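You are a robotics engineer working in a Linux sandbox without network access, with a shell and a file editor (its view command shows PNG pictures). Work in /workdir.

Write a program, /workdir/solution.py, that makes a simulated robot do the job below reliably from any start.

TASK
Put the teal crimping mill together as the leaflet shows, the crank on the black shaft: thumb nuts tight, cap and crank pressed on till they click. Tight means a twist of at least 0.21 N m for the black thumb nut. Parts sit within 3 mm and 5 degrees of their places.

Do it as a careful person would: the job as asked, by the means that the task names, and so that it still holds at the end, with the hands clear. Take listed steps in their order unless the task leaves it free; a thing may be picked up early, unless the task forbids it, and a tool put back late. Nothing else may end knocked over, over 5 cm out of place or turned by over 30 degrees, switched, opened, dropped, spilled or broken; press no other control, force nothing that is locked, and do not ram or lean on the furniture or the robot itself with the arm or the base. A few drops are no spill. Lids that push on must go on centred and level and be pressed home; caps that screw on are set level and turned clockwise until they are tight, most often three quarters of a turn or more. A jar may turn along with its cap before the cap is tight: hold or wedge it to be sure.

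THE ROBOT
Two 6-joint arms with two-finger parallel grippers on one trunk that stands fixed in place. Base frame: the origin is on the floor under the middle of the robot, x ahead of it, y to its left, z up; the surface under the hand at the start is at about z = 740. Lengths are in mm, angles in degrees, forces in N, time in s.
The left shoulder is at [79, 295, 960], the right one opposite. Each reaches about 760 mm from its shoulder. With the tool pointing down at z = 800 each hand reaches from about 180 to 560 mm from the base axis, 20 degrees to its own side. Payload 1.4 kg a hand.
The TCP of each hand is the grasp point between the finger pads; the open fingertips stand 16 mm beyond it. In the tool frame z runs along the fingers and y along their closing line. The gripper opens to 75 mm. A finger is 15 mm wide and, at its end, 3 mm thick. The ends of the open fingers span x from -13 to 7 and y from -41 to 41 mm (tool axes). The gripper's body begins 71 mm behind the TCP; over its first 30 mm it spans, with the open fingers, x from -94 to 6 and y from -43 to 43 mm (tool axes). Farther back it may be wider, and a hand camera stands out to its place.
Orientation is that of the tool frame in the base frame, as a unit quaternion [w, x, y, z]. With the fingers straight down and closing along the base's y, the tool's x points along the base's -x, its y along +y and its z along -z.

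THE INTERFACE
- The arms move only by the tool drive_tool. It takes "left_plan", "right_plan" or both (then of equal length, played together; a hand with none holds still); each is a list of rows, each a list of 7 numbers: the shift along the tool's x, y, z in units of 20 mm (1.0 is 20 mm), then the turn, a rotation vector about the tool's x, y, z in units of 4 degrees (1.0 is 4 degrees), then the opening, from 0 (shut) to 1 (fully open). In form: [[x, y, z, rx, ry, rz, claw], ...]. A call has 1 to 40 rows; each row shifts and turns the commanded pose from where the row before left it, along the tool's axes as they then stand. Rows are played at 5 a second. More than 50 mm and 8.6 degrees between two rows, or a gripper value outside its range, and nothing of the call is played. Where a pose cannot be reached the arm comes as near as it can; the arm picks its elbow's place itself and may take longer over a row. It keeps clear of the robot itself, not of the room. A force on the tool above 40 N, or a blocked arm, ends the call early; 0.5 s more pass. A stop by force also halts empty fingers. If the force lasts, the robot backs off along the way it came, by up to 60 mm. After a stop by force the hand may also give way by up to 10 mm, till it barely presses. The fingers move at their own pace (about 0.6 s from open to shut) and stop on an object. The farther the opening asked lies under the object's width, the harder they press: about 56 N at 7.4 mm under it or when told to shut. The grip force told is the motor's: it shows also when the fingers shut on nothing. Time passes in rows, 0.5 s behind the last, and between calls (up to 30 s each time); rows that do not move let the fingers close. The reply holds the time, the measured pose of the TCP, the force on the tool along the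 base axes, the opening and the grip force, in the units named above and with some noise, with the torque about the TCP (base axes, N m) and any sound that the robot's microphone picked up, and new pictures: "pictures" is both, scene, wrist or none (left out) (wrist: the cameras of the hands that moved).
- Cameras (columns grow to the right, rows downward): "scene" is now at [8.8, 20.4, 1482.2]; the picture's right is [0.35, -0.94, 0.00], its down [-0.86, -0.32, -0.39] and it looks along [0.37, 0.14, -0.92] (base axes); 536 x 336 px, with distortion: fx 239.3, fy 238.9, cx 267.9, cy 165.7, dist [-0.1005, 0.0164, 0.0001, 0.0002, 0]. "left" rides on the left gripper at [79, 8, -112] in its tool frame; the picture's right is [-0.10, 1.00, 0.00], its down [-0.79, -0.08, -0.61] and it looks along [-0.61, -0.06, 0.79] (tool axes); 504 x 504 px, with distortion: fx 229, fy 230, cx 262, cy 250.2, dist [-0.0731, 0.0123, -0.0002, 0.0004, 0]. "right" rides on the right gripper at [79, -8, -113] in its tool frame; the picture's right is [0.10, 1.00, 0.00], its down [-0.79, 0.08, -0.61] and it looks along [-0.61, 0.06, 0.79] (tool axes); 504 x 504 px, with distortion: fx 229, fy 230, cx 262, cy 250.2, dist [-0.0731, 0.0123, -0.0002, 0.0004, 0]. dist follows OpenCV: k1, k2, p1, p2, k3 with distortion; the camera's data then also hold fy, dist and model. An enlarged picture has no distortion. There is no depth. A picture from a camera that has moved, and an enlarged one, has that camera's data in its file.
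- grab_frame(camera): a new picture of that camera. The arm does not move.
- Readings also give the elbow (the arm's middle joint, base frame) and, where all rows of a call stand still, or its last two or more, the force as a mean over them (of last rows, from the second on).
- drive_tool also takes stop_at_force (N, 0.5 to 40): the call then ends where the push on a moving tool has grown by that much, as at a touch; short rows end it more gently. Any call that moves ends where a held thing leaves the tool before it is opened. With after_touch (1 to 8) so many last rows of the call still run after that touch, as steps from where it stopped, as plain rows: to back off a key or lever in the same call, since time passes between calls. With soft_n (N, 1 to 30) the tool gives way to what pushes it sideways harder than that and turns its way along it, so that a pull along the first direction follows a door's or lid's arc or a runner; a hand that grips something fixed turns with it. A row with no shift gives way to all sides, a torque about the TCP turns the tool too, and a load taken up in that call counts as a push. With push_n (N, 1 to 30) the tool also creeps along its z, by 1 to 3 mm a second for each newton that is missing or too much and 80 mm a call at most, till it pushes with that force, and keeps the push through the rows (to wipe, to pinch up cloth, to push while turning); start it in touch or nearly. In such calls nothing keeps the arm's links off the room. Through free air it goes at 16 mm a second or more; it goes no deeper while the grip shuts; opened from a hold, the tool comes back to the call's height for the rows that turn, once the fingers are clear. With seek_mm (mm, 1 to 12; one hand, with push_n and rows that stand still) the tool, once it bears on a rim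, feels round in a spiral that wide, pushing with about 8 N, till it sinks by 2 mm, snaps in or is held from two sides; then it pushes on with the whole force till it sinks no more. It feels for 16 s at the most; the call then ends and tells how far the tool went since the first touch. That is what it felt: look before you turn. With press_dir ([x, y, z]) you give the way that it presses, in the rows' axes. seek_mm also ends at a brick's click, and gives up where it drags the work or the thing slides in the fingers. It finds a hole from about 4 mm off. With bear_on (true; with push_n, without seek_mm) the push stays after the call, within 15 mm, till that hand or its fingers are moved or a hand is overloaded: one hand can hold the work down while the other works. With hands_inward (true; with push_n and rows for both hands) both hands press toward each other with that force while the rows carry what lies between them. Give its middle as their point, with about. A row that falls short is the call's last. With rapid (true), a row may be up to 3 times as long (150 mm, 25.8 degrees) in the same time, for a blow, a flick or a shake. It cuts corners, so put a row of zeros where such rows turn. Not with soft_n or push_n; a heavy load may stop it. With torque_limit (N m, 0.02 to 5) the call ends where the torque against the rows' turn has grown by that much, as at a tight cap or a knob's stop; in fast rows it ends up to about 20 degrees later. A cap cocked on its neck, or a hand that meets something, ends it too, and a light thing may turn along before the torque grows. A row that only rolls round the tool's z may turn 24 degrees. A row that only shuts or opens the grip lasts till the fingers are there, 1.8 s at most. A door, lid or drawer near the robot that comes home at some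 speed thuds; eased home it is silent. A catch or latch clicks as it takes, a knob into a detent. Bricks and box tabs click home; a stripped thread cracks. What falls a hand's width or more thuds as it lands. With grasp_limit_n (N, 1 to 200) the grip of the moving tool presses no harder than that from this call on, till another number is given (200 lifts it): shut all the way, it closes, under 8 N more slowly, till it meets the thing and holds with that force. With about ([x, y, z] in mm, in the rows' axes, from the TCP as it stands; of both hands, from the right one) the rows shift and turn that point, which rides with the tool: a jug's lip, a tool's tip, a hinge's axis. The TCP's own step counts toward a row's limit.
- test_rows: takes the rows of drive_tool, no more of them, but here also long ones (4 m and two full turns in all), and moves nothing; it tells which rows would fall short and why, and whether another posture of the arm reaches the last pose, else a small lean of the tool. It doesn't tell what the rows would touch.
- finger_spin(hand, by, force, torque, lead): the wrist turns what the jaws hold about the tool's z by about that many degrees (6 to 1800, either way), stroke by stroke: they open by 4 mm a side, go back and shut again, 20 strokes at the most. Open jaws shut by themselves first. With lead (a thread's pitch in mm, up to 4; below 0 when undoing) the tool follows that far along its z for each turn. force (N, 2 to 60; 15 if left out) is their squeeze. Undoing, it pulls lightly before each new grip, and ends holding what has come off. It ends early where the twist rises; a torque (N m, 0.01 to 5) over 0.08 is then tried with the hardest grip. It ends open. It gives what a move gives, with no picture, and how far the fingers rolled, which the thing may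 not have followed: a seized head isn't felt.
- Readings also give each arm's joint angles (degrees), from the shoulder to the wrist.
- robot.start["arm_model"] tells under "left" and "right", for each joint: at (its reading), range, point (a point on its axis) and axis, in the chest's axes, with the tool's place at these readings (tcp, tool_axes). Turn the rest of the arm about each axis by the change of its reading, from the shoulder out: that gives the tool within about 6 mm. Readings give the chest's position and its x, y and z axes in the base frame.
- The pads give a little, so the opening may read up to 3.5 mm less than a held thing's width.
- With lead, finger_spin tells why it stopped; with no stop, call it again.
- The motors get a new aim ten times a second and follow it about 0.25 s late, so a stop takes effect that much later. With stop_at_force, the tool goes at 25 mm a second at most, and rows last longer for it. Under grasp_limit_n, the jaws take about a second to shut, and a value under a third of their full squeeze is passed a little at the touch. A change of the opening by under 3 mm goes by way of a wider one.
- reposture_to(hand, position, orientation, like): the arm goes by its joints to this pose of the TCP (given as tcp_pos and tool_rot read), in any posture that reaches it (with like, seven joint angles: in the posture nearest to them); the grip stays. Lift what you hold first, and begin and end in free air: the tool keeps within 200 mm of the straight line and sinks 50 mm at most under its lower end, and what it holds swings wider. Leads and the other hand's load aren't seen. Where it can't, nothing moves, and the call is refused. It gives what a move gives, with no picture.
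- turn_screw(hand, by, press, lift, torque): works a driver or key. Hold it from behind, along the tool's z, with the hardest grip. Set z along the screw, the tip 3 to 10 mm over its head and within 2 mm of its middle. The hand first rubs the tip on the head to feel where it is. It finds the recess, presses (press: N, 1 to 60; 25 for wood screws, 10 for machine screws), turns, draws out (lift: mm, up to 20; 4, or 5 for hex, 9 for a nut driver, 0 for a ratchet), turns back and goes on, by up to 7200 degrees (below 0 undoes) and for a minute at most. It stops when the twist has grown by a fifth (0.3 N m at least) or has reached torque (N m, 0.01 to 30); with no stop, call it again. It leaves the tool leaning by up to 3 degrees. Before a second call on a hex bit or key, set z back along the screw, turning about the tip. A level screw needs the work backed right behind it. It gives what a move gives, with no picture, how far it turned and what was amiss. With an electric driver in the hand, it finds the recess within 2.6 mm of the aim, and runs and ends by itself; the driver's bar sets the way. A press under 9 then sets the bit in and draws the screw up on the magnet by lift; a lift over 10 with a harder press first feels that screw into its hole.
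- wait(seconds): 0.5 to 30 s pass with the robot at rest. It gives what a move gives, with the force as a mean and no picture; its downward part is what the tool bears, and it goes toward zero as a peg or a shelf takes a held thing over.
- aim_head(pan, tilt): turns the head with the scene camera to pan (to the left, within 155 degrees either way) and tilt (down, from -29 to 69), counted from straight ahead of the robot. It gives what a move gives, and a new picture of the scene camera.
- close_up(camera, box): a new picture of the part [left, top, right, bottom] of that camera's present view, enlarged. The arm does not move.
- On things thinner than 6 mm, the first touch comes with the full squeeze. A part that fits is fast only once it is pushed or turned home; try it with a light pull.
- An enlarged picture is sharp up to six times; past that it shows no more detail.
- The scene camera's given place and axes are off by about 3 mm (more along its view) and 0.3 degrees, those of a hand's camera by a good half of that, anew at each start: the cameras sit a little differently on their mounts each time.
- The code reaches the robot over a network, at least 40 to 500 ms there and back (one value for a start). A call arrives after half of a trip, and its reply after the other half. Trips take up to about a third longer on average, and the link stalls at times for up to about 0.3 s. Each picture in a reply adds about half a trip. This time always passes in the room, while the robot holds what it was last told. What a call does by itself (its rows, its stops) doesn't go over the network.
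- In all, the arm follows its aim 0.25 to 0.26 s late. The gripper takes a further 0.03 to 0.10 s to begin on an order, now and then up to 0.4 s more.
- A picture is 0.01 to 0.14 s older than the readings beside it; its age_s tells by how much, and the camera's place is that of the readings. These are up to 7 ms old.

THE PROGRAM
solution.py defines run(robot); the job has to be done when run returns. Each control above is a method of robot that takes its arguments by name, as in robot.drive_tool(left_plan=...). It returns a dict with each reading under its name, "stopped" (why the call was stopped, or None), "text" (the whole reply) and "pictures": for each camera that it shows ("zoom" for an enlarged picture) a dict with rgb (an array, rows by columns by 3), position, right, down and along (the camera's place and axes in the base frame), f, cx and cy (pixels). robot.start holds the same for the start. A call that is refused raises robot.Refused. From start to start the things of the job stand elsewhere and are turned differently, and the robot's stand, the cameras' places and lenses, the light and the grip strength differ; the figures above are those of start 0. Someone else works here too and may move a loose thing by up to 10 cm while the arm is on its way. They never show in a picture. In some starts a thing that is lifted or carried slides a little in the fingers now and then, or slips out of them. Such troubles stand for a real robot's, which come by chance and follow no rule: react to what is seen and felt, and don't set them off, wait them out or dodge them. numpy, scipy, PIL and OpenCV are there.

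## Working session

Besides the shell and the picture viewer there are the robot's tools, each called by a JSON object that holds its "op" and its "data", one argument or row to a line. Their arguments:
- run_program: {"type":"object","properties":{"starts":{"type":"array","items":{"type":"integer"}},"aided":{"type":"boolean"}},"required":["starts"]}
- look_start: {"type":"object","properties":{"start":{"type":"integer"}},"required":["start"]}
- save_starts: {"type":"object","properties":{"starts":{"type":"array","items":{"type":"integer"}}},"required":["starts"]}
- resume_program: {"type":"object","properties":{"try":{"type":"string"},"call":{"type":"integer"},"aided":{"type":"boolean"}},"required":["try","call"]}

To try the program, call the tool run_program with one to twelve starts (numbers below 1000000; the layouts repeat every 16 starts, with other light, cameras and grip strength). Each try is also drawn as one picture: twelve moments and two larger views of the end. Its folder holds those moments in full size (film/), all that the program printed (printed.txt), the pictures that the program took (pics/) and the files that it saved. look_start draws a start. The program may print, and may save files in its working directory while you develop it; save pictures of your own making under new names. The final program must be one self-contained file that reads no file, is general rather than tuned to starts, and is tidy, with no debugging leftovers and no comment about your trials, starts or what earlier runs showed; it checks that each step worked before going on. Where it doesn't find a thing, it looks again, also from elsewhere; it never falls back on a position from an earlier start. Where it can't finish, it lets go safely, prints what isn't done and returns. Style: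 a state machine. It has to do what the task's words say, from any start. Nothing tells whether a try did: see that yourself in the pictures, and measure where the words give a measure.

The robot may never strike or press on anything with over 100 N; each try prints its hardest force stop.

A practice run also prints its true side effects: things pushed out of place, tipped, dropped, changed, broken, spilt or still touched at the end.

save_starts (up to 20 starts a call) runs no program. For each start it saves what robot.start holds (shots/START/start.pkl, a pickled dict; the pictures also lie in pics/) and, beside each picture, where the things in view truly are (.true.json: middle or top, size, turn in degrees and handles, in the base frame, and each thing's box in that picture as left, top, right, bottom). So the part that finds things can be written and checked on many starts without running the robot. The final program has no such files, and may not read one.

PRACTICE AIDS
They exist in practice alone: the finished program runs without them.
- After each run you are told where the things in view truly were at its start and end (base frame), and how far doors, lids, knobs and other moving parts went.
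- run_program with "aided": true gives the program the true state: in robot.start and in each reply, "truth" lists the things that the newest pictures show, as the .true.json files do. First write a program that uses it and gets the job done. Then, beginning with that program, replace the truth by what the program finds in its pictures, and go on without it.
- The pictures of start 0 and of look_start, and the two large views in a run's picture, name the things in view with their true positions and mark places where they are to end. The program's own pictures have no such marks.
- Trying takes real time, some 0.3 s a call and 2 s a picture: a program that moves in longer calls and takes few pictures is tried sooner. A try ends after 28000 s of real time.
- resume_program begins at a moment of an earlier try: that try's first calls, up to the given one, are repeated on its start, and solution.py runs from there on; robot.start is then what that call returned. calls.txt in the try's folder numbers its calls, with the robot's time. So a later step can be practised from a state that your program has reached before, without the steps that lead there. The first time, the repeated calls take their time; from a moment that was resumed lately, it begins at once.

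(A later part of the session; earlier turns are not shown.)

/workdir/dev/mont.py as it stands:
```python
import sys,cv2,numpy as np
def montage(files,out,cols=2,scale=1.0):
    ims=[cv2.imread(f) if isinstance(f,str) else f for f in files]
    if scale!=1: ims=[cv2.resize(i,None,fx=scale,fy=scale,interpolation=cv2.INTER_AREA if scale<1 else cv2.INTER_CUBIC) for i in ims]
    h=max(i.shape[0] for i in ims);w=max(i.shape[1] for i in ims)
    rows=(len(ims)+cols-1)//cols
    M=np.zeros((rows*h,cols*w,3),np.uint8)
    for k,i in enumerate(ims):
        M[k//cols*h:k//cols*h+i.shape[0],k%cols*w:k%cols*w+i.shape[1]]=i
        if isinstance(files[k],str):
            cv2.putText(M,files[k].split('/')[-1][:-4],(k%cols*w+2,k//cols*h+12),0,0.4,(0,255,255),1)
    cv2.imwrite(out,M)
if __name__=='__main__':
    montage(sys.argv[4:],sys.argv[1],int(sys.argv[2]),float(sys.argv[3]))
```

```bash
cd /workdir; cat dev/src/f_arm.py dev/src/g_plan.py
```

```text
# -------------------------------------------------------------------- hand

FULL_OPENING, TIP = 75.0, 15.0


def finger_edge(z):
    """Tool x of the sloped side of a finger at this depth."""
    return np.interp(z, (-52, -40, -20, 0, TIP), (-94, -65, -41, -20, -6))


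def finger_thickness(z):
    return np.interp(z, (-60, -40, -12, TIP), (25, 20, 7, 3))


def hand_points(opening):
    """Points on the fingers, the gripper's body, its motor and its camera, in the tool frame."""
    points = [(x, side * (opening / 2 + y), z) for z in (TIP, 9, 2, -6, -15, -25, -36, -48)
              for x in np.linspace(finger_edge(z), 6.5, int(2 + (6.5 - finger_edge(z)) / (8 if z > -20 else 20)))
              for y in (0, finger_thickness(z)) for side in (-1, 1)]
    half = max(43, opening / 2 + 25)
    points += [(x, y, -60) for x in np.linspace(-94, 6, 8) for y in (-half, -half / 2, 0, half / 2, half)]
    points += [(x, y, -101) for x in (-94, -44, 6) for y in (-43, 43)]
    points += [point for z in (-135, -170) for point in circle((-44, 0, z), 33, 6)[:, :3]]
    points += [(79 + x, y, -114 + z) for x in (-14, 14) for y in (-21, 0, 21) for z in (-16, 14)]
    return np.array(points + [(25, 0, -118), (48, 0, -116)], float)


def finger_screens(opening):
    """The fingers as solids that hide things from the hand's camera."""
    return [Convex([(1, 0, 0), (0, 0, 1), (0, 0, -1), (0, -side, 0), (0, side, 0.2), (-0.71, 0, 0.71)],
                   [7.5, TIP + 1, 60, 0.3 - opening / 2, opening / 2 + 7, 16]) for side in (-1, 1)]


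def finger_wires(opening):
    wires, z = [], 14.76
    for side in (-1, 1):
        inner, outer = side * (opening / 2 - 0.33), side * opening / 2
        corner = (-6.1, inner, z - 1)
        wires += [Wire("black", (6.5, outer + side * 6.44, -8), (6.5, outer + side * 2.76, z - 2), (0, side, 0), 14),
                  Wire("black", (6.5, inner + side * 2, z), (6.5, inner + side * 0.3, z), (0, 0, 1), 4),
                  Wire("black", (5, inner, z), corner, (0, -side, 1), 10),
                  Wire("black", corner, (-27.3, inner, -15), (-1, 0, 1), 14)]
    return wires


class Trouble(Exception):
    """A step did not go as it should."""


class Link:
    """The robot, with its latest readings and the sounds heard since they were last cleared."""

    def __init__(self, robot):
        self.robot, self.reading, self.heard = robot, robot.start, ""

    def call(self, control, **arguments):
        try:
            reply = getattr(self.robot, control)(**arguments)
        except self.robot.Refused as refusal:
            raise Trouble(f"{control} was refused: {refusal}") from refusal
        if "left_tcp_pos" in reply:
            self.reading = reply
        self.heard += reply["text"]
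        return reply

    def close_up(self, camera, view, points):
        """An enlarged picture of what the camera's view shows of these points."""
        pixels = view.project(points)
        box = np.r_[np.maximum(pixels.min(0), 0), np.minimum(pixels.max(0), view.size)]
        if min(box[2:] - box[:2]) < 8:
            raise Trouble("the thing to be looked at is out of view")
        return self.call("close_up", camera=camera, box=box.tolist())["pictures"]["zoom"]


class Arm:
    """One arm. Poses are true ones; a filter learns from pictures how far the readings are off."""

    LOCAL = np.array([2.2, 2.2, 2.2, 0.4, 0.4, 0.5])

    def __init__(self, link, name):
        start = link.robot.start
        self.link, self.name = link, name
        chest = frame(nearest_rotation(np.array(start["chest axes"]).T), start["chest position"])
        self.kin = Kinematics(start["arm_model"][name], chest)
        self.error = np.zeros(15)
        self.doubt = np.diag(np.r_[np.full(6, 2.5), np.full(3, 8.0), self.LOCAL] ** 2)
        self.mount, self.gain, self.lens = np.zeros(3), np.ones(3), start["pictures"][name]
        self.lens_pose = inverse(self.read) @ View(self.lens).pose
        self.aim, self.opening = self.read, self.width
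        self.part = self.grip = None
        self.calibrated = False

    def value(self, key):
        return np.array(self.link.reading[f"{self.name}_{key}"], float)

    @property
    def read(self):
        return frame(Rotation.from_quat(np.roll(self.value("tool_rot"), -1)).as_matrix(), self.value("tcp_pos"))

    @property
    def width(self):
        return float(self.value("width"))

    @property
    def angles(self):
        q, told = self.kin.solve(self.read)[0], self.value("joint angles")[Kinematics.JOINTS]
        return q if np.abs(q - told).max() < 3 else told

    @property
    def pose(self):
        return self.placed(self.angles)

    def placed(self, q):
        return nudged(shift(*self.error[6:9]) @ self.kin.forward(q + self.error[:6]), self.error[9:])

    def solve(self, poses):
        """The joint readings at which the tool truly has these poses, and the elbow and wrist points."""
        poses = shift(*-self.error[6:9] - self.error[9:12]) @ poses
        poses[..., :3, :3] = rotation(-self.error[12:]) @ poses[..., :3, :3]
        q, elbow, knuckle = self.kin.solve(poses)
        return q - self.error[:6], elbow, knuckle

    def reading_for(self, pose):
        q = self.solve(pose)[0]
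        if self.kin.margin(q) < -5:
            raise Trouble(f"the {self.name} arm does not reach there")
        return self.kin.forward(q)

    def drift(self, before):
        """Let the local part of the error fade with the way that the joints have gone."""
        way = np.linalg.norm(self.angles - before)
        keep = math.exp(-way / 40 - 0.04 * min(way, 1))
        fade = np.r_[np.ones(9), np.full(6, keep)]
        self.error *= fade
        self.doubt = self.doubt * np.outer(fade, fade) + np.diag(np.r_[np.zeros(9), (1 - keep ** 2) * self.LOCAL ** 2])

    def rows(self, aims):
        rows, last = [], self.aim
        for aim in aims:
            step = inverse(last) @ aim
            rows.append([*(step[:3, 3] / 20), *(rotvec(step) / 4), float(np.clip(self.opening / FULL_OPENING, 0, 1))])
            last = aim
        return rows

    def command(self, control, **arguments):
        """Call a control that moves this arm in a way of its own."""
        before, lag = self.angles, difference(self.aim, self.read)
        reply = self.link.call(control, **arguments)
        self.aim = nudged(self.read, np.clip(lag, -3, 3) * [0, 0, 0, 1, 1, 1])
        self.drift(before)
        return reply

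    def drive(self, aims, **options):
        """Play commanded poses; gives the reply of the last call."""
        for first in range(0, len(aims), 40):
            batch = aims[first:first + 40]
            reply = self.command("drive_tool", **{self.name + "_plan": self.rows(batch)}, **options)
            if reply["stopped"] or "push_n" in options:
                break
            self.aim = batch[-1]
        return reply

    def line(self, pose, pace=12.0, **options):
        """Move straight to a pose, by pace millimetres a row."""
        step = difference(self.reading_for(pose), self.read)
        count = int(max(np.linalg.norm(step[:3]) / pace, np.linalg.norm(step[3:]) / min(7, pace / 2))) + 1
        return self.drive([nudged(self.aim, step * (k + 1) / count) for k in range(count)], **options)

    def settle(self, pose, within=0.8, tries=3):
        """Move to a pose and work off what the soft joints leave over."""
        for _ in range(tries):
            miss = difference(pose, self.pose)
            if np.linalg.norm(miss * [1, 1, 1, 1.3, 1.3, 0.6]) < within:
                return
            stopped = self.line(pose)["stopped"]
            if stopped:
                raise Trouble(f"the {self.name} hand was stopped: {stopped}")

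    def set_opening(self, opening, **options):
        self.opening = opening
        return self.drive([self.aim], **options)

    def view(self, picture):
        """A hand picture with the camera where it truly is."""
        tool = self.pose
        view = View(picture, tool @ shift(*-self.mount) @ inverse(self.read), [(finger_screens(self.width), tool)])
        view.rgb *= self.gain
        return view

    def look(self, centre=None, radius=0.0):
        """A new picture, enlarged to the ball of this radius where a centre is given."""
        if centre is None:
            return self.view(self.link.call("grab_frame", camera=self.name)["pictures"][self.name])
        lens = View(self.lens)
        lens.pose = self.pose @ shift(*-self.mount) @ self.lens_pose
        ball = centre + radius * np.r_[lens.pose[:3, :2].T, -lens.pose[:3, :2].T]
        return self.view(self.link.close_up(self.name, lens, ball))

    def sway(self, point):
        """How the error terms move the things that the camera sees at this point."""
        tool, axes, points = self.kin.chain(self.angles + self.error[:6])
        motion = np.c_[np.r_[np.radians(np.cross(axes, tool[:3, 3] - points)).T, axes.T], np.eye(6, 3), np.eye(6)]
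        motion[:3] += np.radians(np.cross(motion[3:].T, point - tool[:3, 3])).T
        return -motion

    def prior(self, pose, own):
        """Prior for seeing a body whose pose has the prior own."""
        sway = self.sway(pose[:3, 3])
        return np.linalg.cholesky(sway @ self.doubt @ sway.T + own @ own.T)

    def learn(self, views, fit, pose, own):
        """Share out a fit's offset between the hand's error and the body's pose; gives the body's pose."""
        sway, before = self.sway(pose[:3, 3]), self.pose
        both = sway @ self.doubt @ sway.T + own @ own.T
        share = np.linalg.solve(both, difference(fit.pose, pose))
        cross = self.doubt @ sway.T
        self.error += cross @ share
        self.doubt -= cross @ fit.information @ np.linalg.solve(np.eye(6) + both @ fit.information, cross.T)
        self.doubt = (self.doubt + self.doubt.T) / 2
        pose = nudged(pose, own @ own.T @ share)
        correction = pose @ inverse(fit.pose)
        self.error[9:] += difference(correction @ before, self.pose)
        for view in views:
            view.pose = correction @ view.pose
            view.screens = [(solids, correction @ place) for solids, place in view.screens]
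        return pose

    def fit_fingers(self):
        """Find where the camera sits on the hand from the outline of the open fingers."""
        view, tool = self.look(apply(self.pose, (0, 0, 8)), self.width / 2 + 14), self.pose
        view.screens = []
        fit = align([view], finger_wires(self.width), tool, spread(1.7, 1.7, 1.7, 0.1, 0.1, 0.1), tries=600)
        if fit.support > 0.6:
            self.mount += apply(inverse(tool), fit.pose[:3, 3])
        return fit.support > 0.6


# ---------------------------------------------------------------- planning

APPROACH, RELEASE, STANDOFF = 16.0, 8.0, 32.0


class Room:
    """What the hands have to keep clear of."""

    CELL, CORNER, SIZE = 4.0, np.array([140.0, -660.0]), (170, 330)
    LOW, TALL = 27.0, 170.0

    def __init__(self, parts):
        self.parts, self.mill = parts, Part(MILL)
        self.low = self.tall = self.open = None

    def bodies(self, *skip):
        return [part.body for part in (self.mill, *self.parts) if part.pose is not None and part not in skip]

    def chart(self, survey):
        """Map what stands on the bench besides the parts: wooden holders are low, the rest counts as tall."""
        cells = np.stack(np.meshgrid(*map(np.arange, self.SIZE), indexing="ij"), -1) * self.CELL + self.CORNER
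        pixels = survey.view.project(np.dstack([cells, np.full(self.SIZE, BENCH)])).astype(np.float32)
        known = survey.covered(self.bodies(), 7)
        things = (survey.bare == 0) & ~known & ~survey.view.masked
        wood = things & (paint_map(survey.rgb, "wood") > 0.5)
        wood = cv2.morphologyEx(np.uint8(wood), cv2.MORPH_OPEN, disc(3))
        holders = cv2.dilate(cv2.morphologyEx(wood, cv2.MORPH_OPEN, disc(12)), disc(5)) > 0
        tall = cv2.morphologyEx(np.uint8(things & ~holders), cv2.MORPH_OPEN, disc(14))
        bare, wood, tall = (cv2.remap(np.uint8(mask), pixels, None, cv2.INTER_NEAREST, borderMode=mode)
                            for mask, mode in ((survey.bare, cv2.BORDER_CONSTANT), (wood, cv2.BORDER_CONSTANT),
                                               (tall, cv2.BORDER_REPLICATE)))
        front = np.flatnonzero(bare.any(1))[0] + 3
        wood[:front] = tall[:front] = 0
        self.low, self.tall, self.open = (
            self.CELL * (cv2.distanceTransform(1 - mask, cv2.DIST_L2, 3) - cv2.distanceTransform(mask, cv2.DIST_L2, 3))
            for mask in (wood, tall, 1 - bare))

    def lookup(self, chart, points):
        index = np.clip(np.rint((points[..., :2] - self.CORNER) / self.CELL).astype(int), 0, np.array(self.SIZE) - 1)
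        return chart[index[..., 0], index[..., 1]]

    def clutter_gap(self, points):
        height = points[..., 2] - BENCH
        return np.minimum(np.maximum(self.lookup(self.low, points), height - self.LOW),
                          np.maximum(self.lookup(self.tall, points) + 0.2 * height, height - self.TALL))

    @staticmethod
    def trunk_gap(points):
        x, y, z = points[..., 0], np.abs(points[..., 1]), points[..., 2]
        return np.maximum(np.minimum(np.maximum(x - 162, z - 852), np.maximum(x - 122, z - 884)), y - 420)

    def gap(self, points, skip):
        """Distance from points to the bench, the robot's trunk, the mill and the parts."""
        gap = np.minimum(points[..., 2] - BENCH, self.trunk_gap(points))
        for solids, pose in self.bodies(*skip):
            near = np.linalg.norm(points - pose[:3, 3], axis=-1) < (75 if solids in SMALL else 170)
            if near.any():
                gap[near] = np.minimum(gap[near], body_gap(solids, apply(inverse(pose), points[near])))
        return gap

    def measure(self, arm, poses, points, skip):
        """Joint margins of tool poses, and the gaps that the hand and forearm leave to things and to clutter."""
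        q, elbow, knuckle = arm.solve(poses)
        spots = np.einsum("nij,kj->nki", poses[:, :3, :3], points) + poses[:, None, :3, 3]
        limb = np.nan_to_num(np.stack([knuckle + (elbow - knuckle) * k for k in (0, 0.25, 0.5)], 1))
        spots, girth = np.concatenate([spots, limb], 1), np.r_[np.zeros(len(points)), 36, 32, 32]
        return arm.kin.margin(q), self.gap(spots, skip) - girth, self.clutter_gap(spots) - girth

    def cost(self, arm, poses, opening, skip):
        """How awkward each tool pose is; infinite where it is out of reach or touches something."""
        cost = np.full(len(poses), np.inf)
        reached = arm.kin.margin(arm.solve(poses)[0]) > 3
        if reached.any():
            points = hand_points(opening)
            margin, gap, clutter = self.measure(arm, poses[reached], points, skip)
            lever = np.r_[np.hypot(points[:, 0], points[:, 2] - TIP), 200, 200, 200]
            slack, clutter = ((value - 0.7 - 0.04 * lever) / (3 + 0.1 * lever) for value in (gap, clutter))
            slack, clutter = slack.min(1), np.maximum(1 - clutter, 0) * (0.3 + lever / 100)
            cost[reached] = (2 * ramp(margin, 14, 3) ** 2 + np.where(slack < 0, np.inf, ramp(slack, 1, 0) ** 2)
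                             + clutter.max(1) + 3 * clutter.mean(1))
        return cost

    def route(self, arm, goal):
        """Joint angles along a free way for the hand and what it holds, or None."""
        points, ends = hand_points(max(arm.width, arm.opening)), np.array([arm.pose, goal])
        if arm.part:
            points = np.vstack([points, apply(arm.grip, arm.part.kind.points[::4])])

        def gaps(poses):
            _, gap, clutter = self.measure(arm, poses, points, [arm.part])
            return np.minimum(gap, clutter + 5).min(1)

        def spare(a, b):
            poses = np.array([arm.placed(q) for q in between(a, b, 4)])
            from_ends = np.linalg.norm(poses[:, None, :3, 3] - ends[:, :3, 3], axis=-1)
            return (gaps(poses) - np.minimum((end_gaps - 3 + 0.12 * from_ends).min(1), 22)).min()

        end_gaps, knots, exits = gaps(ends), arm.solve(ends)[0], []
        if np.isnan(knots).any():
            return None
        for end, knot in zip(ends, knots):
            inward = unit(arm.kin.base[:2] - end[:2, 3])
            vias = np.array([shift(*back, rise) @ end for rise in (0, 40, 80, 130, 190)
                             for back in ((0, 0), 70 * inward, (-70, 0), 150 * inward)])
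            vias = np.clip(arm.solve(vias)[0], arm.kin.low + 2, arm.kin.high - 2)
            exits.append([(q, spare(knot, q)) for q in vias if arm.kin.margin(q) > 0])
        pairs = [(np.abs(np.diff([knots[0], a, b, knots[1]], axis=0))[:, :4].max(1).sum() - 30 * min(c, d, 0), a, b,
                  min(c, d)) for a, c in exits[0] for b, d in exits[1]]
        best, way = -6, None
        for _, a, b, outer in sorted(pairs, key=lambda pair: pair[0])[:150]:
            least = min(outer, spare(a, b)) if outer > best else outer
            if least > best:
                best, way = least, np.vstack([between(knots[0], a, 1), between(a, b, 1), between(b, knots[1], 1)])
            if best > -1:
                break
        return way


def between(a, b, step):
    return np.linspace(a, b, int(np.abs(b - a).max() / step) + 2)[1:]


def body_gap(solids, points):
    return np.min([solid.distance(points) for solid in solids], 0)


SMALL = [kind.solids for kind in (BUSH, NUT, GEAR, CAP)]


class Grasp:
    """The tool's pose in the frame of a part, the part's width there and how much the grasp is disliked."""

    def __init__(self, pose, width, cost):
        self.pose, self.width, self.cost = pose, width, cost


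def pinch(point, lean, width, depth, floor=None, spin=0.0, cost=0.0):
    """A grasp at a point on an upright axis, depth beyond the TCP, with the fingertips kept above a floor."""
    pose = tool_pose(point, spin, lean) @ shift(-lean / 15 if abs(lean) < 45 else 0, 0, -depth)
    if floor is not None and abs(lean) < 90:
        pose = shift(z=max(0, floor - apply(pose, [(6.5, 0, TIP), (-6, 0, TIP)])[:, 2].min())) @ pose
    return Grasp(pose, width, cost + min(abs(lean) / 35, 1.5) ** 2 * 0.6)


def grasps(kind):
    """The ways to hold a kind of part; those of round parts may be spun about the part's axis."""
    steep, flat = (0, 10, 20, 30, 42, -12, -25), (-60, -48, 60, 90, -90)
    if kind in (SILVER, BLACK):
        top = kind.points[:, 2].max()
        ways = [pinch((0, 0, top - 14), lean, 7.8, 0) for lean in steep]
        ways += [pinch((0, 0, z), lean, 28.4, 6, cost=z / 200) for lean in (*flat, 68) for z in (45, 62)]
        ways += [pinch((0, 0, 50), lean, 28.4, 11, cost=1.5) for lean in (90, -90, 70, -70, 115, -115)]
    elif kind is BRIDGE:
        ways = [pinch((0, 0, 4), lean, 32, 7, floor, spin, cost) for lean in steep for spin in (90, -90)
                for floor, cost in ((-2.5, 0), (2, 1))]
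    elif kind is CRANK:
        ways = [pinch((x, 0, z), lean, 18, depth, spin=spin, cost=abs(lean) / 90) for x, z in ((0, 9), (44, 37))
                for lean, depth in ((60, 11.5), (75, 10.5), (90, 9.5), (-60, 11.5), (-75, 10.5), (-90, 9.5), (110, 11))
                for spin in (90, -90)]
        ways += [Grasp(shift(x, 0, 20.5) @ turn(x=side) @ pinch((0, 0, 0), lean, 5, 9, -5.5, spin).pose, 5,
                       1 + (lean / 45) ** 2)
                 for side in (90, -90) for x, spin in ((21, 180), (25, 0)) for lean in (0, 20, 35, -20)]
    else:
        z, width, floor = {BUSH: (13, 22, 9.3), NUT: (10, 27, 3), GEAR: (10.5, 17, 6.5), CAP: (6, 16, 2.2)}[kind]
        ways = [pinch((0, 0, z), lean, width, 9, floor) for lean in (*steep, *flat)]
    return [way for way in ways if all(
        body_gap(kind.solids, apply(way.pose, hand_points(way.width + extra))).min() > -0.3 for extra in (2, APPROACH))]


class Reach:
    """For a part at one of some poses: the best tool pose of each hand and grasp, and its cost."""

    def __init__(self, room, arms, part, poses, ways, rise, placing, extra=None):
        spins = [turn(z=spin) for spin in (range(0, 360, 10) if part.kind.symmetry == 0 else [0])]
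        stands = np.array([pose @ spin for pose in poses for spin in spins])
        extra = np.repeat(np.zeros(len(poses)) if extra is None else extra, len(spins))
        self.cost = np.full((len(arms), len(ways)), np.inf)
        self.stand = np.zeros((len(arms), len(ways), 4, 4))
        for i, arm in enumerate(arms):
            for j, way in enumerate(ways):
                tools, opening = stands @ way.pose, way.width + (RELEASE if placing else APPROACH)
                cost = extra + room.cost(arm, tools, opening, [part])
                for other in (tools @ shift(z=-STANDOFF), shift(z=rise) @ tools):
                    good = np.isfinite(cost)
                    if good.any():
                        cost[good] += 0.3 * room.cost(arm, other[good], opening, [part])
                self.cost[i, j], self.stand[i, j] = cost.min(), stands[cost.argmin()]
```

```bash
cd /workdir; cat dev/src/h_job.py; cat dev/dbg*.py | head -150
```

```text
# --------------------------------------------------------------------- job

class Step:
    """One part to fit: its seat in the mill's frame and how far it slides on from above."""

    def __init__(self, kind, y, z, slide):
        self.kind, self.seat, self.slide = kind, shift(0, y, z), slide
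        self.name = kind.name + (" (left)" if y > 0 else " (right)" if y < 0 else "")


STEPS = [Step(BUSH, ROLLER_Y, 8.3, 8), Step(BUSH, -ROLLER_Y, 8.3, 8),
         Step(SILVER, ROLLER_Y, 8.3, 18), Step(BLACK, -ROLLER_Y, 8.3, 18), Step(BRIDGE, 0, POST_TOP, 41.5),
         Step(NUT, POST_Y, BRIDGE_TOP, 11.5), Step(NUT, -POST_Y, BRIDGE_TOP, 11.5),
         Step(GEAR, ROLLER_Y, BRIDGE_TOP, 24.5), Step(GEAR, -ROLLER_Y, BRIDGE_TOP, 33.5),
         Step(CAP, ROLLER_Y, 112, 8.5), Step(CRANK, -ROLLER_Y, 112, 17.5)]
SEARCH_ORDER = [BRIDGE, NUT, BLACK, CRANK, BUSH, CAP, SILVER, GEAR]
EXACT = spread(0.05, 0.05, 0.05, 0.01, 0.01, 0.01)


class Move:
    """A planned carry of a part by one arm, from the stand at which it is grasped to the one where it is put."""

    def __init__(self, part, arm, way, source, target, final):
        self.part, self.arm, self.way, self.source, self.target, self.final = part, arm, way, source, target, final


def levelled(kind, pose, stand):
    """The stand, spun like the pose where the part is round."""
    if kind.symmetry:
        return stand
    return stand @ turn(z=rotvec(inverse(stand) @ pose)[2])


class Job:
    """The state machine; each state returns the next one."""

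    def __init__(self, robot):
        self.link = Link(robot)
        self.arms = [Arm(self.link, name) for name in ("left", "right")]
        self.room = Room([Part(step.kind) for step in STEPS])
        self.ways = {kind: grasps(kind) for kind in SEARCH_ORDER}
        self.todo, self.done, self.move, self.troubles = list(STEPS), [], None, 0

    @property
    def step(self):
        return self.todo[0]

    @property
    def seat(self):
        return self.room.mill.pose @ self.step.seat

    # ---- moving about

    @staticmethod
    def park_pose(arm):
        return tool_pose((200, 520 * arm.kin.side, 1020))

    def travel(self, arm, goal):
        """Go to a pose by a free way; the other arm is parked first."""
        for other in self.arms:
            if other is not arm and np.linalg.norm((other.pose - self.park_pose(other))[:3, 3]) > 60:
                self.follow(other, self.park_pose(other))
        self.follow(arm, goal)

    def follow(self, arm, goal):
        way = self.room.route(arm, goal)
        if way is None:
            raise Trouble(f"no free way for the {arm.name} hand")
        lag, aims, last = difference(arm.aim, arm.read), [], arm.aim
        poses = [nudged(arm.kin.forward(q), lag) for q in way]
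        for index, pose in enumerate(poses):
            ahead = difference(poses[min(index + 1, len(poses) - 1)], last)
            pace = min(40, 15 + min(index, len(poses) - index))
            if index == len(poses) - 1 or np.linalg.norm(ahead[:3]) > pace or np.linalg.norm(ahead[3:]) > pace / 5:
                aims.append(pose)
                last = pose
        stopped = arm.drive(aims)["stopped"]
        if stopped:
            raise Trouble(f"the {arm.name} hand was stopped on its way: {stopped}")
        arm.settle(goal, 4, 2)

    def park(self):
        plans = {}
        for arm in self.arms:
            step = difference(self.park_pose(arm), arm.read)
            aims = [nudged(arm.aim, step * (k + 1) / 16) for k in range(16)]
            plans[arm.name + "_plan"], arm.aim = arm.rows(aims), aims[-1]
        self.link.call("drive_tool", **plans)

    # ---- looking

    def head_survey(self, pan=0, tilt=60):
        view = View(self.link.call("aim_head", pan=pan, tilt=tilt)["pictures"]["scene"])
        local = apply(inverse(view.pose), WORK_AREA)
        rays = local[:, :2] / local[:, 2:]
        low, size = rays.min(0), np.ptp(rays, axis=0) / (3, 2)
        edge = np.array([(a, b) for a in (-0.03, 0.5, 1.03) for b in (-0.03, 0.5, 1.03)])
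        tiles = [apply(view.pose, 500 * np.c_[low + size * (edge + cell), np.ones(9)]) for cell in np.ndindex(3, 2)]
        return Survey(stitch([self.link.close_up("scene", view, tile) for tile in tiles]))

    def assembly(self):
        return MILL.solids + [Moved(solid, step.seat[:3, 3]) for step in self.done if step.kind is not CRANK
                              for solid in step.kind.solids]

    def sight_mill(self, arm, tries=1200):
        """Correct the hand's pose by a picture of the mill."""
        view, pose = arm.look(), self.room.mill.pose
        fitted = [part for part in self.room.parts if part.fitted]
        if arm.part:
            arm.part.pose = arm.pose @ arm.grip
        others = self.room.bodies(self.room.mill, *fitted)
        for width in (1, 2.5):
            fit = align([view], self.assembly(), pose, width * arm.prior(pose, EXACT), others, int(tries * width))
            if fit.support > 0.5 and fit.count > 40:
                arm.learn([view], fit, pose, EXACT)
                return view
        raise Trouble(f"the {arm.name} hand's camera does not make out the mill")

    def sight_grip(self, arm):
        """Measure how the held part sits in the fingers."""
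        kind, tool = arm.part.kind, arm.pose
        pose = tool @ arm.grip
        size = np.linalg.norm(kind.points - kind.middle, axis=1).max()
        view = arm.look(apply(pose, kind.middle), size + 10)
        for scale in (1, 2.5):
            prior = np.kron(np.eye(2), tool[:3, :3]) @ spread(2 * scale, 0.5, 2 * scale, 1, 3 * scale, 1.5)
            prior[:3] += np.radians(np.cross(prior[3:].T, pose[:3, 3] - apply(tool, (0, 0, 8)))).T
            fit = align([view], kind.solids, pose, prior, self.room.bodies(arm.part), int(1200 * scale))
            if fit.support > 0.55:
                arm.grip = inverse(tool) @ fit.pose
                arm.part.pose = fit.pose
                return
        raise Trouble(f"the {kind.name} is not seen in the fingers")

    def sight_part(self, arm, part):
        """Look at a loose part from close by and correct its pose and the hand's."""
        kind, pose = part.kind, part.pose
        own = spread(4, 4, 3, 2.5, 2.5, 4) if kind is CRANK else spread(4, 4, 0.5, 0.3, 0.3, 3)
        size = np.linalg.norm(kind.points - kind.middle, axis=1).max()
        view, others = arm.look(apply(pose, kind.middle), size + 22), self.room.bodies(part)
        guesses = [pose]
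        if kind in (SILVER, BLACK) and abs(pose[2, 2]) < 0.5:
            guesses.append(pose @ shift(z=48) @ turn(y=180) @ shift(z=-48))
        fits = [align([view], kind.solids, guess, arm.prior(guess, own), others, 2500) for guess in guesses]
        scores = [likeness(view, kind, fit, others) for fit in fits]
        best = int(np.argmax(scores))
        if scores[best] < 0.35:
            return False
        part.pose = arm.learn([view], fits[best], guesses[best], own)
        return True

    def calibrate(self, arm):
        """Learn the arm's errors from its fingers and from two views of the mill."""
        mill = self.room.mill.pose
        bearing = heading(mill[:2, 3] - arm.kin.base[:2])
        for yaw, tilt, back, height in ((bearing * 0.3, 10, 85, 190), (bearing * 1.3, 25, 40, 150)):
            spot = mill[:3, 3] + turn(z=bearing)[:3, :3] @ (-back, 0, height)
            while arm.kin.margin(arm.solve(tool_pose(spot, yaw, tilt))[0]) < 8:
                spot -= turn(z=bearing)[:3, :3] @ (10, 0, 0)
            self.travel(arm, tool_pose(spot, yaw, tilt))
            self.sight_mill(arm, 5000)
        for _ in range(2):
            arm.fit_fingers()
        self.sight_mill(arm)
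        arm.calibrated = True

    # ---- states

    def survey(self):
        self.park()
        survey = self.head_survey()
        score, pose = survey.find(MILL, [], MILL.rests)[0]
        if score < 0.35:
            raise Trouble("the base is not seen")
        self.room.mill.pose = shift(*pose[:2, 3], BENCH) @ turn(z=(heading(pose[:2, 0]) + 90) % 180 - 90)
        for kind in SEARCH_ORDER:
            missing = [part for part in self.room.parts if part.kind is kind]
            for score, pose in survey.find(kind, self.room.bodies(), kind.rests if kind is CRANK else kind.rests[:1]):
                taken = [part.middle for part in self.room.parts if part.pose is not None]
                if missing and score > 0.3 and all(np.linalg.norm(apply(pose, kind.middle) - m) > 15 for m in taken):
                    missing.pop().pose = pose
        self.room.chart(survey)
        return self.plan

    def seats(self):
        """The poses in which the part of this step may go on, and what each costs."""
        if self.step.kind is CRANK:
            return [self.seat @ turn(z=yaw - 90) for yaw in range(0, 360, 15)], [0] + [2] * 23
        return [self.seat @ turn(z=yaw) for yaw in ((0, 180) if self.step.kind is BRIDGE else (0,))], None

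    def plan(self):
        if not self.todo:
            return None
        kind = self.step.kind
        ways, (seats, extra) = self.ways[kind], self.seats()
        options = []
        for part in self.room.parts:
            if part.kind is kind and not part.fitted and part.pose is not None:
                source = Reach(self.room, self.arms, part, [kind.squared(part.pose)], ways, 30, False)
                target = Reach(self.room, self.arms, part, seats, ways, self.step.slide + 8, True, extra)
                cost = source.cost + target.cost + [way.cost for way in ways]
                i, j = np.unravel_index(cost.argmin(), cost.shape)
                options.append((cost[i, j], Move(part, self.arms[i], ways[j], source.stand[i, j], target.stand[i, j], True)))
        cost, self.move = min(options, key=lambda option: option[0])
        if not np.isfinite(cost):
            raise Trouble("no way")
        if not self.move.arm.calibrated:
            self.calibrate(self.move.arm)
        return self.approach

    def approach(self):
        move, arm, part = self.move, self.move.arm, self.move.part
        grasp = inverse(part.pose) @ move.source @ move.way.pose
        arm.opening = move.way.width + APPROACH
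        self.travel(arm, part.pose @ grasp @ shift(z=-STANDOFF))
        for _ in range(3):
            if not self.sight_part(arm, part):
                raise Trouble("not seen")
            hover = part.pose @ grasp @ shift(z=-STANDOFF)
            if np.linalg.norm(difference(hover, arm.pose)) < 5:
                break
            arm.settle(hover, 1.5)
        arm.settle(part.pose @ grasp @ shift(z=-8), 1.5, 1)
        arm.settle(part.pose @ grasp, 1.0)
        return self.grasp

    def grasp(self):
        move, arm, part = self.move, self.move.arm, self.move.part
        arm.set_opening(0)
        if not -4.5 < arm.width - move.way.width < 2.5:
            raise Trouble(f"the fingers missed the {part.kind.name}")
        arm.part, arm.grip = part, inverse(arm.pose) @ part.pose
        arm.grip[1, 3] -= apply(arm.grip, apply(inverse(part.pose) @ move.source @ move.way.pose, (0, 0, 8)))[1]
        arm.line(shift(z=30) @ arm.pose, 6)
        self.sight_grip(arm)
        return self.carry

    def holding_pose(self, arm, stand):
        """The tool pose that brings the held part to a stand."""
        kind = arm.part.kind
        return levelled(kind, stand @ self.move.way.pose @ arm.grip, stand) @ inverse(arm.grip)

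    def carry(self):
        move, arm = self.move, self.move.arm
        aside = self.room.mill.pose[:3, 1] * (-11 if arm.part.kind is BLACK else 0)
        self.travel(arm, self.holding_pose(arm, shift(*aside[:2], self.step.slide + 14) @ move.target))
        return self.line_up

    def line_up(self):
        move, arm = self.move, self.move.arm
        stand = shift(z=self.step.slide + 4) @ move.target
        for turn_ in range(5):
            self.sight_mill(arm)
            if turn_ < 2:
                self.sight_grip(arm)
            held = arm.pose @ arm.grip
            miss = difference(levelled(arm.part.kind, held, stand), held)
            if np.linalg.norm(miss * [1, 1, 0.1, 0.7, 0.7, 0.9]) < 1.0:
                break
            arm.settle(levelled(arm.part.kind, held, stand) @ inverse(arm.grip), 0.7)
        return self.insert

    def insert(self):
        move, arm = self.move, self.move.arm
        down = arm.read[:3, :3].T @ -UP
        held = arm.pose @ arm.grip
        arm.line(levelled(arm.part.kind, held, shift(z=self.step.slide + 0.5) @ move.target) @ inverse(arm.grip), 3)
        arm.drive([arm.aim] * 2, push_n=8, seek_mm=3, press_dir=down.tolist())
        self.sight_mill(arm)
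        self.sight_grip(arm)
        return self.release

    def release(self):
        move, arm = self.move, self.move.arm
        arm.set_opening(move.way.width + RELEASE)
        arm.part = None
        arm.line(arm.pose @ shift(z=-STANDOFF), 6)
        move.part.pose, move.part.fitted = move.target, True
        self.done.append(self.todo.pop(0))
        return self.plan

    def run(self, state=None):
        state = state or self.survey
        while state:
            state = state()


def run(robot):
    Job(robot).run()
import sys,pickle,json,glob,time
sys.path.insert(0,'/workdir/dev')
from mont import montage
np.set_printoptions(precision=2,suppress=True,linewidth=170)
def overlay(view,bodies,others=(),sc=1,crop=None):
    im=cv2.resize(np.clip(view.rgb[:,:,::-1],0,255).astype(np.uint8),None,fx=sc,fy=sc,interpolation=cv2.INTER_CUBIC);U=[]
    for i,(s,p) in enumerate(bodies):
        o=Outline(view,s,p,list(others))
        for u in o.pixels: cv2.circle(im,tuple(np.int32(((u+.5)*sc-.5)*16)),20,[(255,0,255),(0,255,0),(255,255,0)][i%3],-1,cv2.LINE_AA,4);U.append((u+.5)*sc)
    if crop and U:
        U=np.array(U);c=(U.min(0)+U.max(0))/2;w=max(40,(U.max(0)-U.min(0)).max()/2*1.25)
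        im=cv2.warpAffine(im,np.array([[crop/2/w,0,crop/2-c[0]*crop/2/w],[0,crop/2/w,crop/2-c[1]*crop/2/w]]),(crop,crop),flags=cv2.INTER_CUBIC)
    return im
def rpose(r,h):
    q=r[h+'_tool_rot'];return frame(Rotation.from_quat([*q[1:],q[0]]).as_matrix(),r[h+'_tcp_pos'])
def loadpic(path):
    import cam;return cam.load(path)
```

```bash
cd /workdir; cat dev/trace.py; cat runs/012_start1/trace.txt | cut -c1-260; ls runs/012_start1 runs/012_start1/ov runs/012_start1/st
```

```text
# ---- development tracing
import pickle,os,time,sys,traceback
np.set_printoptions(precision=1,suppress=True,linewidth=200)
_T=open('trace.txt','w') if os.getcwd()!='/workdir' else sys.stdout
_N=[0,0];_J=[None];_R=[]
def say(*a):
    print(*a,file=_T,flush=True)
def _overlay(view,solids,pose,others,name):
    im=np.clip(view.rgb[:,:,::-1],0,255).astype(np.uint8).copy()
    for u in Outline(view,solids,pose,list(others)).pixels: cv2.circle(im,tuple(np.int32(u*16)),14,(255,0,255),-1,cv2.LINE_AA,4)
    os.makedirs('ov',exist_ok=True);cv2.imwrite(f'ov/{name}.jpg',im)
_align=align
def align(views,solids,pose,prior,others=(),tries=1200):
    fit=_align(views,solids,pose,prior,others,tries)
    if views[0].size[0]<600:
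        who=sys._getframe(1).f_code.co_name;who=sys._getframe(2).f_code.co_name if who[0]=='<' else who;_N[1]+=1
        say(f'    {_N[0]:03d}_{_N[1]} {who} sup {fit.support:.2f} n{fit.count} d',difference(fit.pose,pose))
        _overlay(views[0],solids,fit.pose,others,f'{_N[0]:03d}_{_N[1]}_{who}')
    return fit
_call=Link.call
def _tcall(self,control,**kw):
    J=_J[0];r=_call(self,control,**kw);_N[0]+=1;_N[1]=0
    if control not in('close_up','grab_frame'):
        t=[l for l in r['text'].split('\n') if l and not l.startswith(('left_','right_','chest','head','t:','pictures','truth')) and 'joints allow' not in l]
        h='left' if 'left_plan' in kw or kw.get('hand')=='left' else 'right'
        o={k:(np.round(v,2).tolist() if k!='hand' else v) for k,v in kw.items() if not k.endswith('_plan')}
        if h+'_width' in r: say(f'  {_N[0]:03d} {control[:6]} {h[0]} n{len(kw.get(h+"_plan",[]))}',o or '','F',np.array(r[h+'_wrist_force']),'w',r[h+'_width'],*t)
    if 'truth' in r and r['truth']: _R[:]=r['truth']
    return r
Link.call=_tcall
def _wrap(name):
    f=getattr(Job,name)
    def g(self):
        _J[0]=self;m=self.move
        save(self,name);say(f'{name} [{_N[0]}] t={self.link.reading["t"]:.0f}',self.todo[0].name if self.todo else '')
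        r=f(self);m=self.move
        if name=='plan' and m: say('   ',m.arm.name,'final' if m.final else 'stage','lean',round(angle(m.way.pose[:3,2],-UP)),'w',m.way.width,'from',m.part.pose[:3,3],'to',m.target[:3,3],'err',m.arm.error,'mount',m.arm.mount)
        elif m and m.part.pose is not None and self.todo:
            p=m.arm.pose@m.arm.grip if m.arm.part else m.part.pose
            say('    = off target',difference(p,levelled(m.part.kind,p,m.target)),*(('grip',difference(m.arm.grip,levelled(m.part.kind,m.arm.grip,inverse(m.way.pose)))) if m.arm.part else ()))
        return r
    g.__name__=name;setattr(Job,name,g)
KINDS=[MILL,*SEARCH_ORDER]
class _P(pickle.Pickler):
    def persistent_id(s,o):
        if isinstance(o,Link): return ('link',0)
        if isinstance(o,Kind): return ('kind',KINDS.index(o))
        if isinstance(o,Step): return ('step',STEPS.index(o))
        if isinstance(o,(Job,Arm,Room,Part,Move,Grasp)): return None
sys.modules.setdefault('dbgmod',type(sys)('dbgmod'))
for _c in list(globals().values()):
    if isinstance(_c,type) and _c.__module__==__name__: _c.__module__='dbgmod';setattr(sys.modules['dbgmod'],_c.__name__,_c)
def save(job,name):
    os.makedirs('st',exist_ok=True)
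    with open(f'st/{_N[0]}_{name}.pkl','wb') as f: _P(f).dump(job)
def load(robot,path):
    link=Link(robot)
    class U(pickle.Unpickler):
        def persistent_load(s,i): return link if i[0]=='link' else KINDS[i[1]] if i[0]=='kind' else STEPS[i[1]]
    _N[0]=int(os.path.basename(path).split('_')[0]);job=U(open(path,'rb')).load();job.ways={k:grasps(k) for k in SEARCH_ORDER};return job
for _n in STATES: _wrap(_n)
def run(robot):
    try:
        if RESUME:
            job=load(robot,RESUME);name=os.path.basename(RESUME)[:-4].split('_',1)[1]
            if 'experiment' in globals(): experiment(job)
            else: job.run(getattr(job,name))
        else: Job(robot).run()
    except Exception: say(traceback.format_exc()[-900:]);print('crashed')
survey [0] t=0 brass bush (left)
  001 drive_ l n16  F [-1.6 -1.8 -3.2] w 74.9
  002 aim_he r n0 {'pan': 0, 'tilt': 60} F [ 0.1  1.3 -1.2] w 75.1
plan [8] t=6 brass bush (left)
  009 drive_ l n20  F [-3.   1.9 -1.4] w 74.9
    010_1 sight_mill sup 0.80 n300 d [  2.9 -13.   -1.6  -2.7   0.1   0.8]
  011 drive_ l n9  F [ 1.1 -1.3 -0.7] w 74.9
  012 drive_ l n1  F [-2.6  0.8 -1. ] w 74.9
    013_1 sight_mill sup 0.74 n380 d [ 1.3 -1.9  0.7 -0.3  0.1  0.1]
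    014_1 fit_fingers sup 0.88 n84 d [ 2.3 -2.1 -0.9  0.1 -0.1 -0. ]
    015_1 fit_fingers sup 0.88 n84 d [ 0.  -0.  -0.   0.1 -0.1 -0. ]
    016_1 sight_mill sup 0.41 n380 d [-0.3  0.2 -0.2 -0.   0.1 -0.1]
    016_2 sight_mill sup 0.73 n380 d [-1.9  1.7  0.8 -0.   0.   0. ]
    left final lean 0 w 22 from [373.  351.4 740. ] to [475.6  57.6 748.3] err [  1.4  -0.1  -4.7   6.1   2.6   0.    0.7   6.1 -17.5  -0.5   1.2  -1.5   0.3  -0.1  -0. ] mount [-2.4 -0.   2.2]
approach [16] t=46 brass bush (left)
  017 drive_ l n16  F [ 0.8 -1.1  0.3] w 37.9
  018 drive_ l n1  F [-2.1 -0.3  0.4] w 37.9
    019_1 sight_part sup 0.67 n69 d [10.6  4.9 -4.3 -0.1  0.5  0. ]
  020 drive_ l n2  F [-1.6 -0.6  0.6] w 37.9
  021 drive_ l n1  F [-2.1  0.3  0.6] w 37.9
    022_1 sight_part sup 0.73 n67 d [ 0.7 -1.4 -1.9  0.4  0.2 -0.1]
  023 drive_ l n3  F [-0.5 -0.8  0. ] w 37.9
  024 drive_ l n1  F [0.4 0.4 0. ] w 37.9
    = off target [-98.  294.1  -8.6   0.    0.3   0. ]
grasp [24] t=58 brass bush (left)
  025 drive_ l n1  F [-0.1  0.1  0. ] w 20.1
  026 drive_ l n5  F [ 0.3 -0.1 -1.2] w 19.9
    027_1 sight_grip sup 0.83 n53 d [ 0.2 -1.   1.8  0.8  2.  -0.2]
    = off target [-100.7  292.6   16.3    0.6    3.     0. ] grip [-0.7 -0.4 -2.6 -0.6  1.8  0. ]
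carry [27] t=61 brass bush (left)
  028 drive_ l n27  F [-2.4  0.9 -0.2] w 19.9
    = off target [-0.5  1.9 24.8  0.6 -0.1 -0. ] grip [-0.7 -0.4 -2.6 -0.6  1.8  0. ]
line_up [28] t=68 brass bush (left)
    029_1 sight_mill sup 0.60 n330 d [ 0.9 -1.1  5.1  0.1  0.4  0.1]
    030_1 sight_grip sup 0.60 n58 d [ 1.1 -1.7 -1.2 -0.3  0.7  0.3]
  031 drive_ l n1  F [ 1.8 -1.4 -0.4] w 19.9
  032 drive_ l n1  F [ 3.3 -1.7 -1.3] w 19.9
  033 drive_ l n1  F [-0.3  0.2  0. ] w 19.9
    034_1 sight_mill sup 0.55 n322 d [ 0.   0.   1.   0.   0.  -0.1]
    035_1 sight_grip sup 0.68 n53 d [-0.2  1.4  0.4  0.2 -0.5 -0.3]
  036 drive_ l n1  F [-2.6  0.6  0.1] w 19.9
  037 drive_ l n1  F [ 2.  -1.2 -0.7] w 19.9
  038 drive_ l n1  F [ 1.4 -0.1  0.1] w 19.9
    039_1 sight_mill sup 0.50 n322 d [-0.1  0.5  0.1  0.   0.2  0.2]
    039_2 sight_mill sup 0.49 n322 d [-0.2  0.5  0.1  0.   0.3  0.2]
Traceback (most recent call last):
  File "solution.py", line 1532, in run
    else: Job(robot).run()
          ~~~~~~~~~~~~~~^^
  File "solution.py", line 1456, in run
    state = state()
  File "solution.py", line 1500, in g
    r=f(self);m=self.move
  File "solution.py", line 1424, in line_up
    self.sight_mill(arm)
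    ~~~~~~~~~~~~~~~^^^^^
  File "solution.py", line 1288, in sight_mill
    raise Trouble(f"the {arm.name} hand's camera does not make out the mill")
dbgmod.Trouble: the left hand's camera does not make out the mill

runs/012_start1:
calls.txt
film
film.png
ov
pics
printed.txt
solution.py
st
trace.txt

runs/012_start1/ov:
010_1_sight_mill.jpg
013_1_sight_mill.jpg
014_1_fit_fingers.jpg
015_1_fit_fingers.jpg
016_1_sight_mill.jpg
016_2_sight_mill.jpg
019_1_sight_part.jpg
022_1_sight_part.jpg
027_1_sight_grip.jpg
029_1_sight_mill.jpg
030_1_sight_grip.jpg
034_1_sight_mill.jpg
035_1_sight_grip.jpg
039_1_sight_mill.jpg
039_2_sight_mill.jpg

runs/012_start1/st:
0_survey.pkl
16_approach.pkl
24_grasp.pkl
27_carry.pkl
28_line_up.pkl
8_plan.pkl
```

View /workdir/start0/pics/000_scene.png

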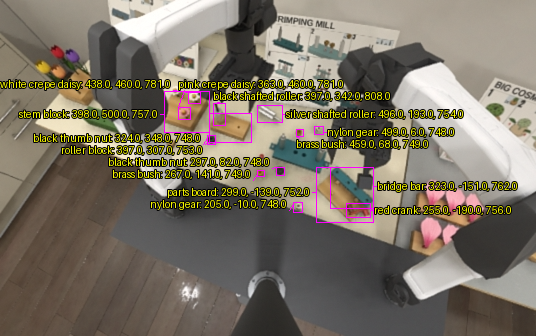

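```bash
cd /workdir/runs/012_start1/ov; python /workdir/dev/mont.py /tmp/m.png 3 1 013_1* 019_1* 027_1* 030_1* 035_1* 039_1*
```

```text
(no output)
```

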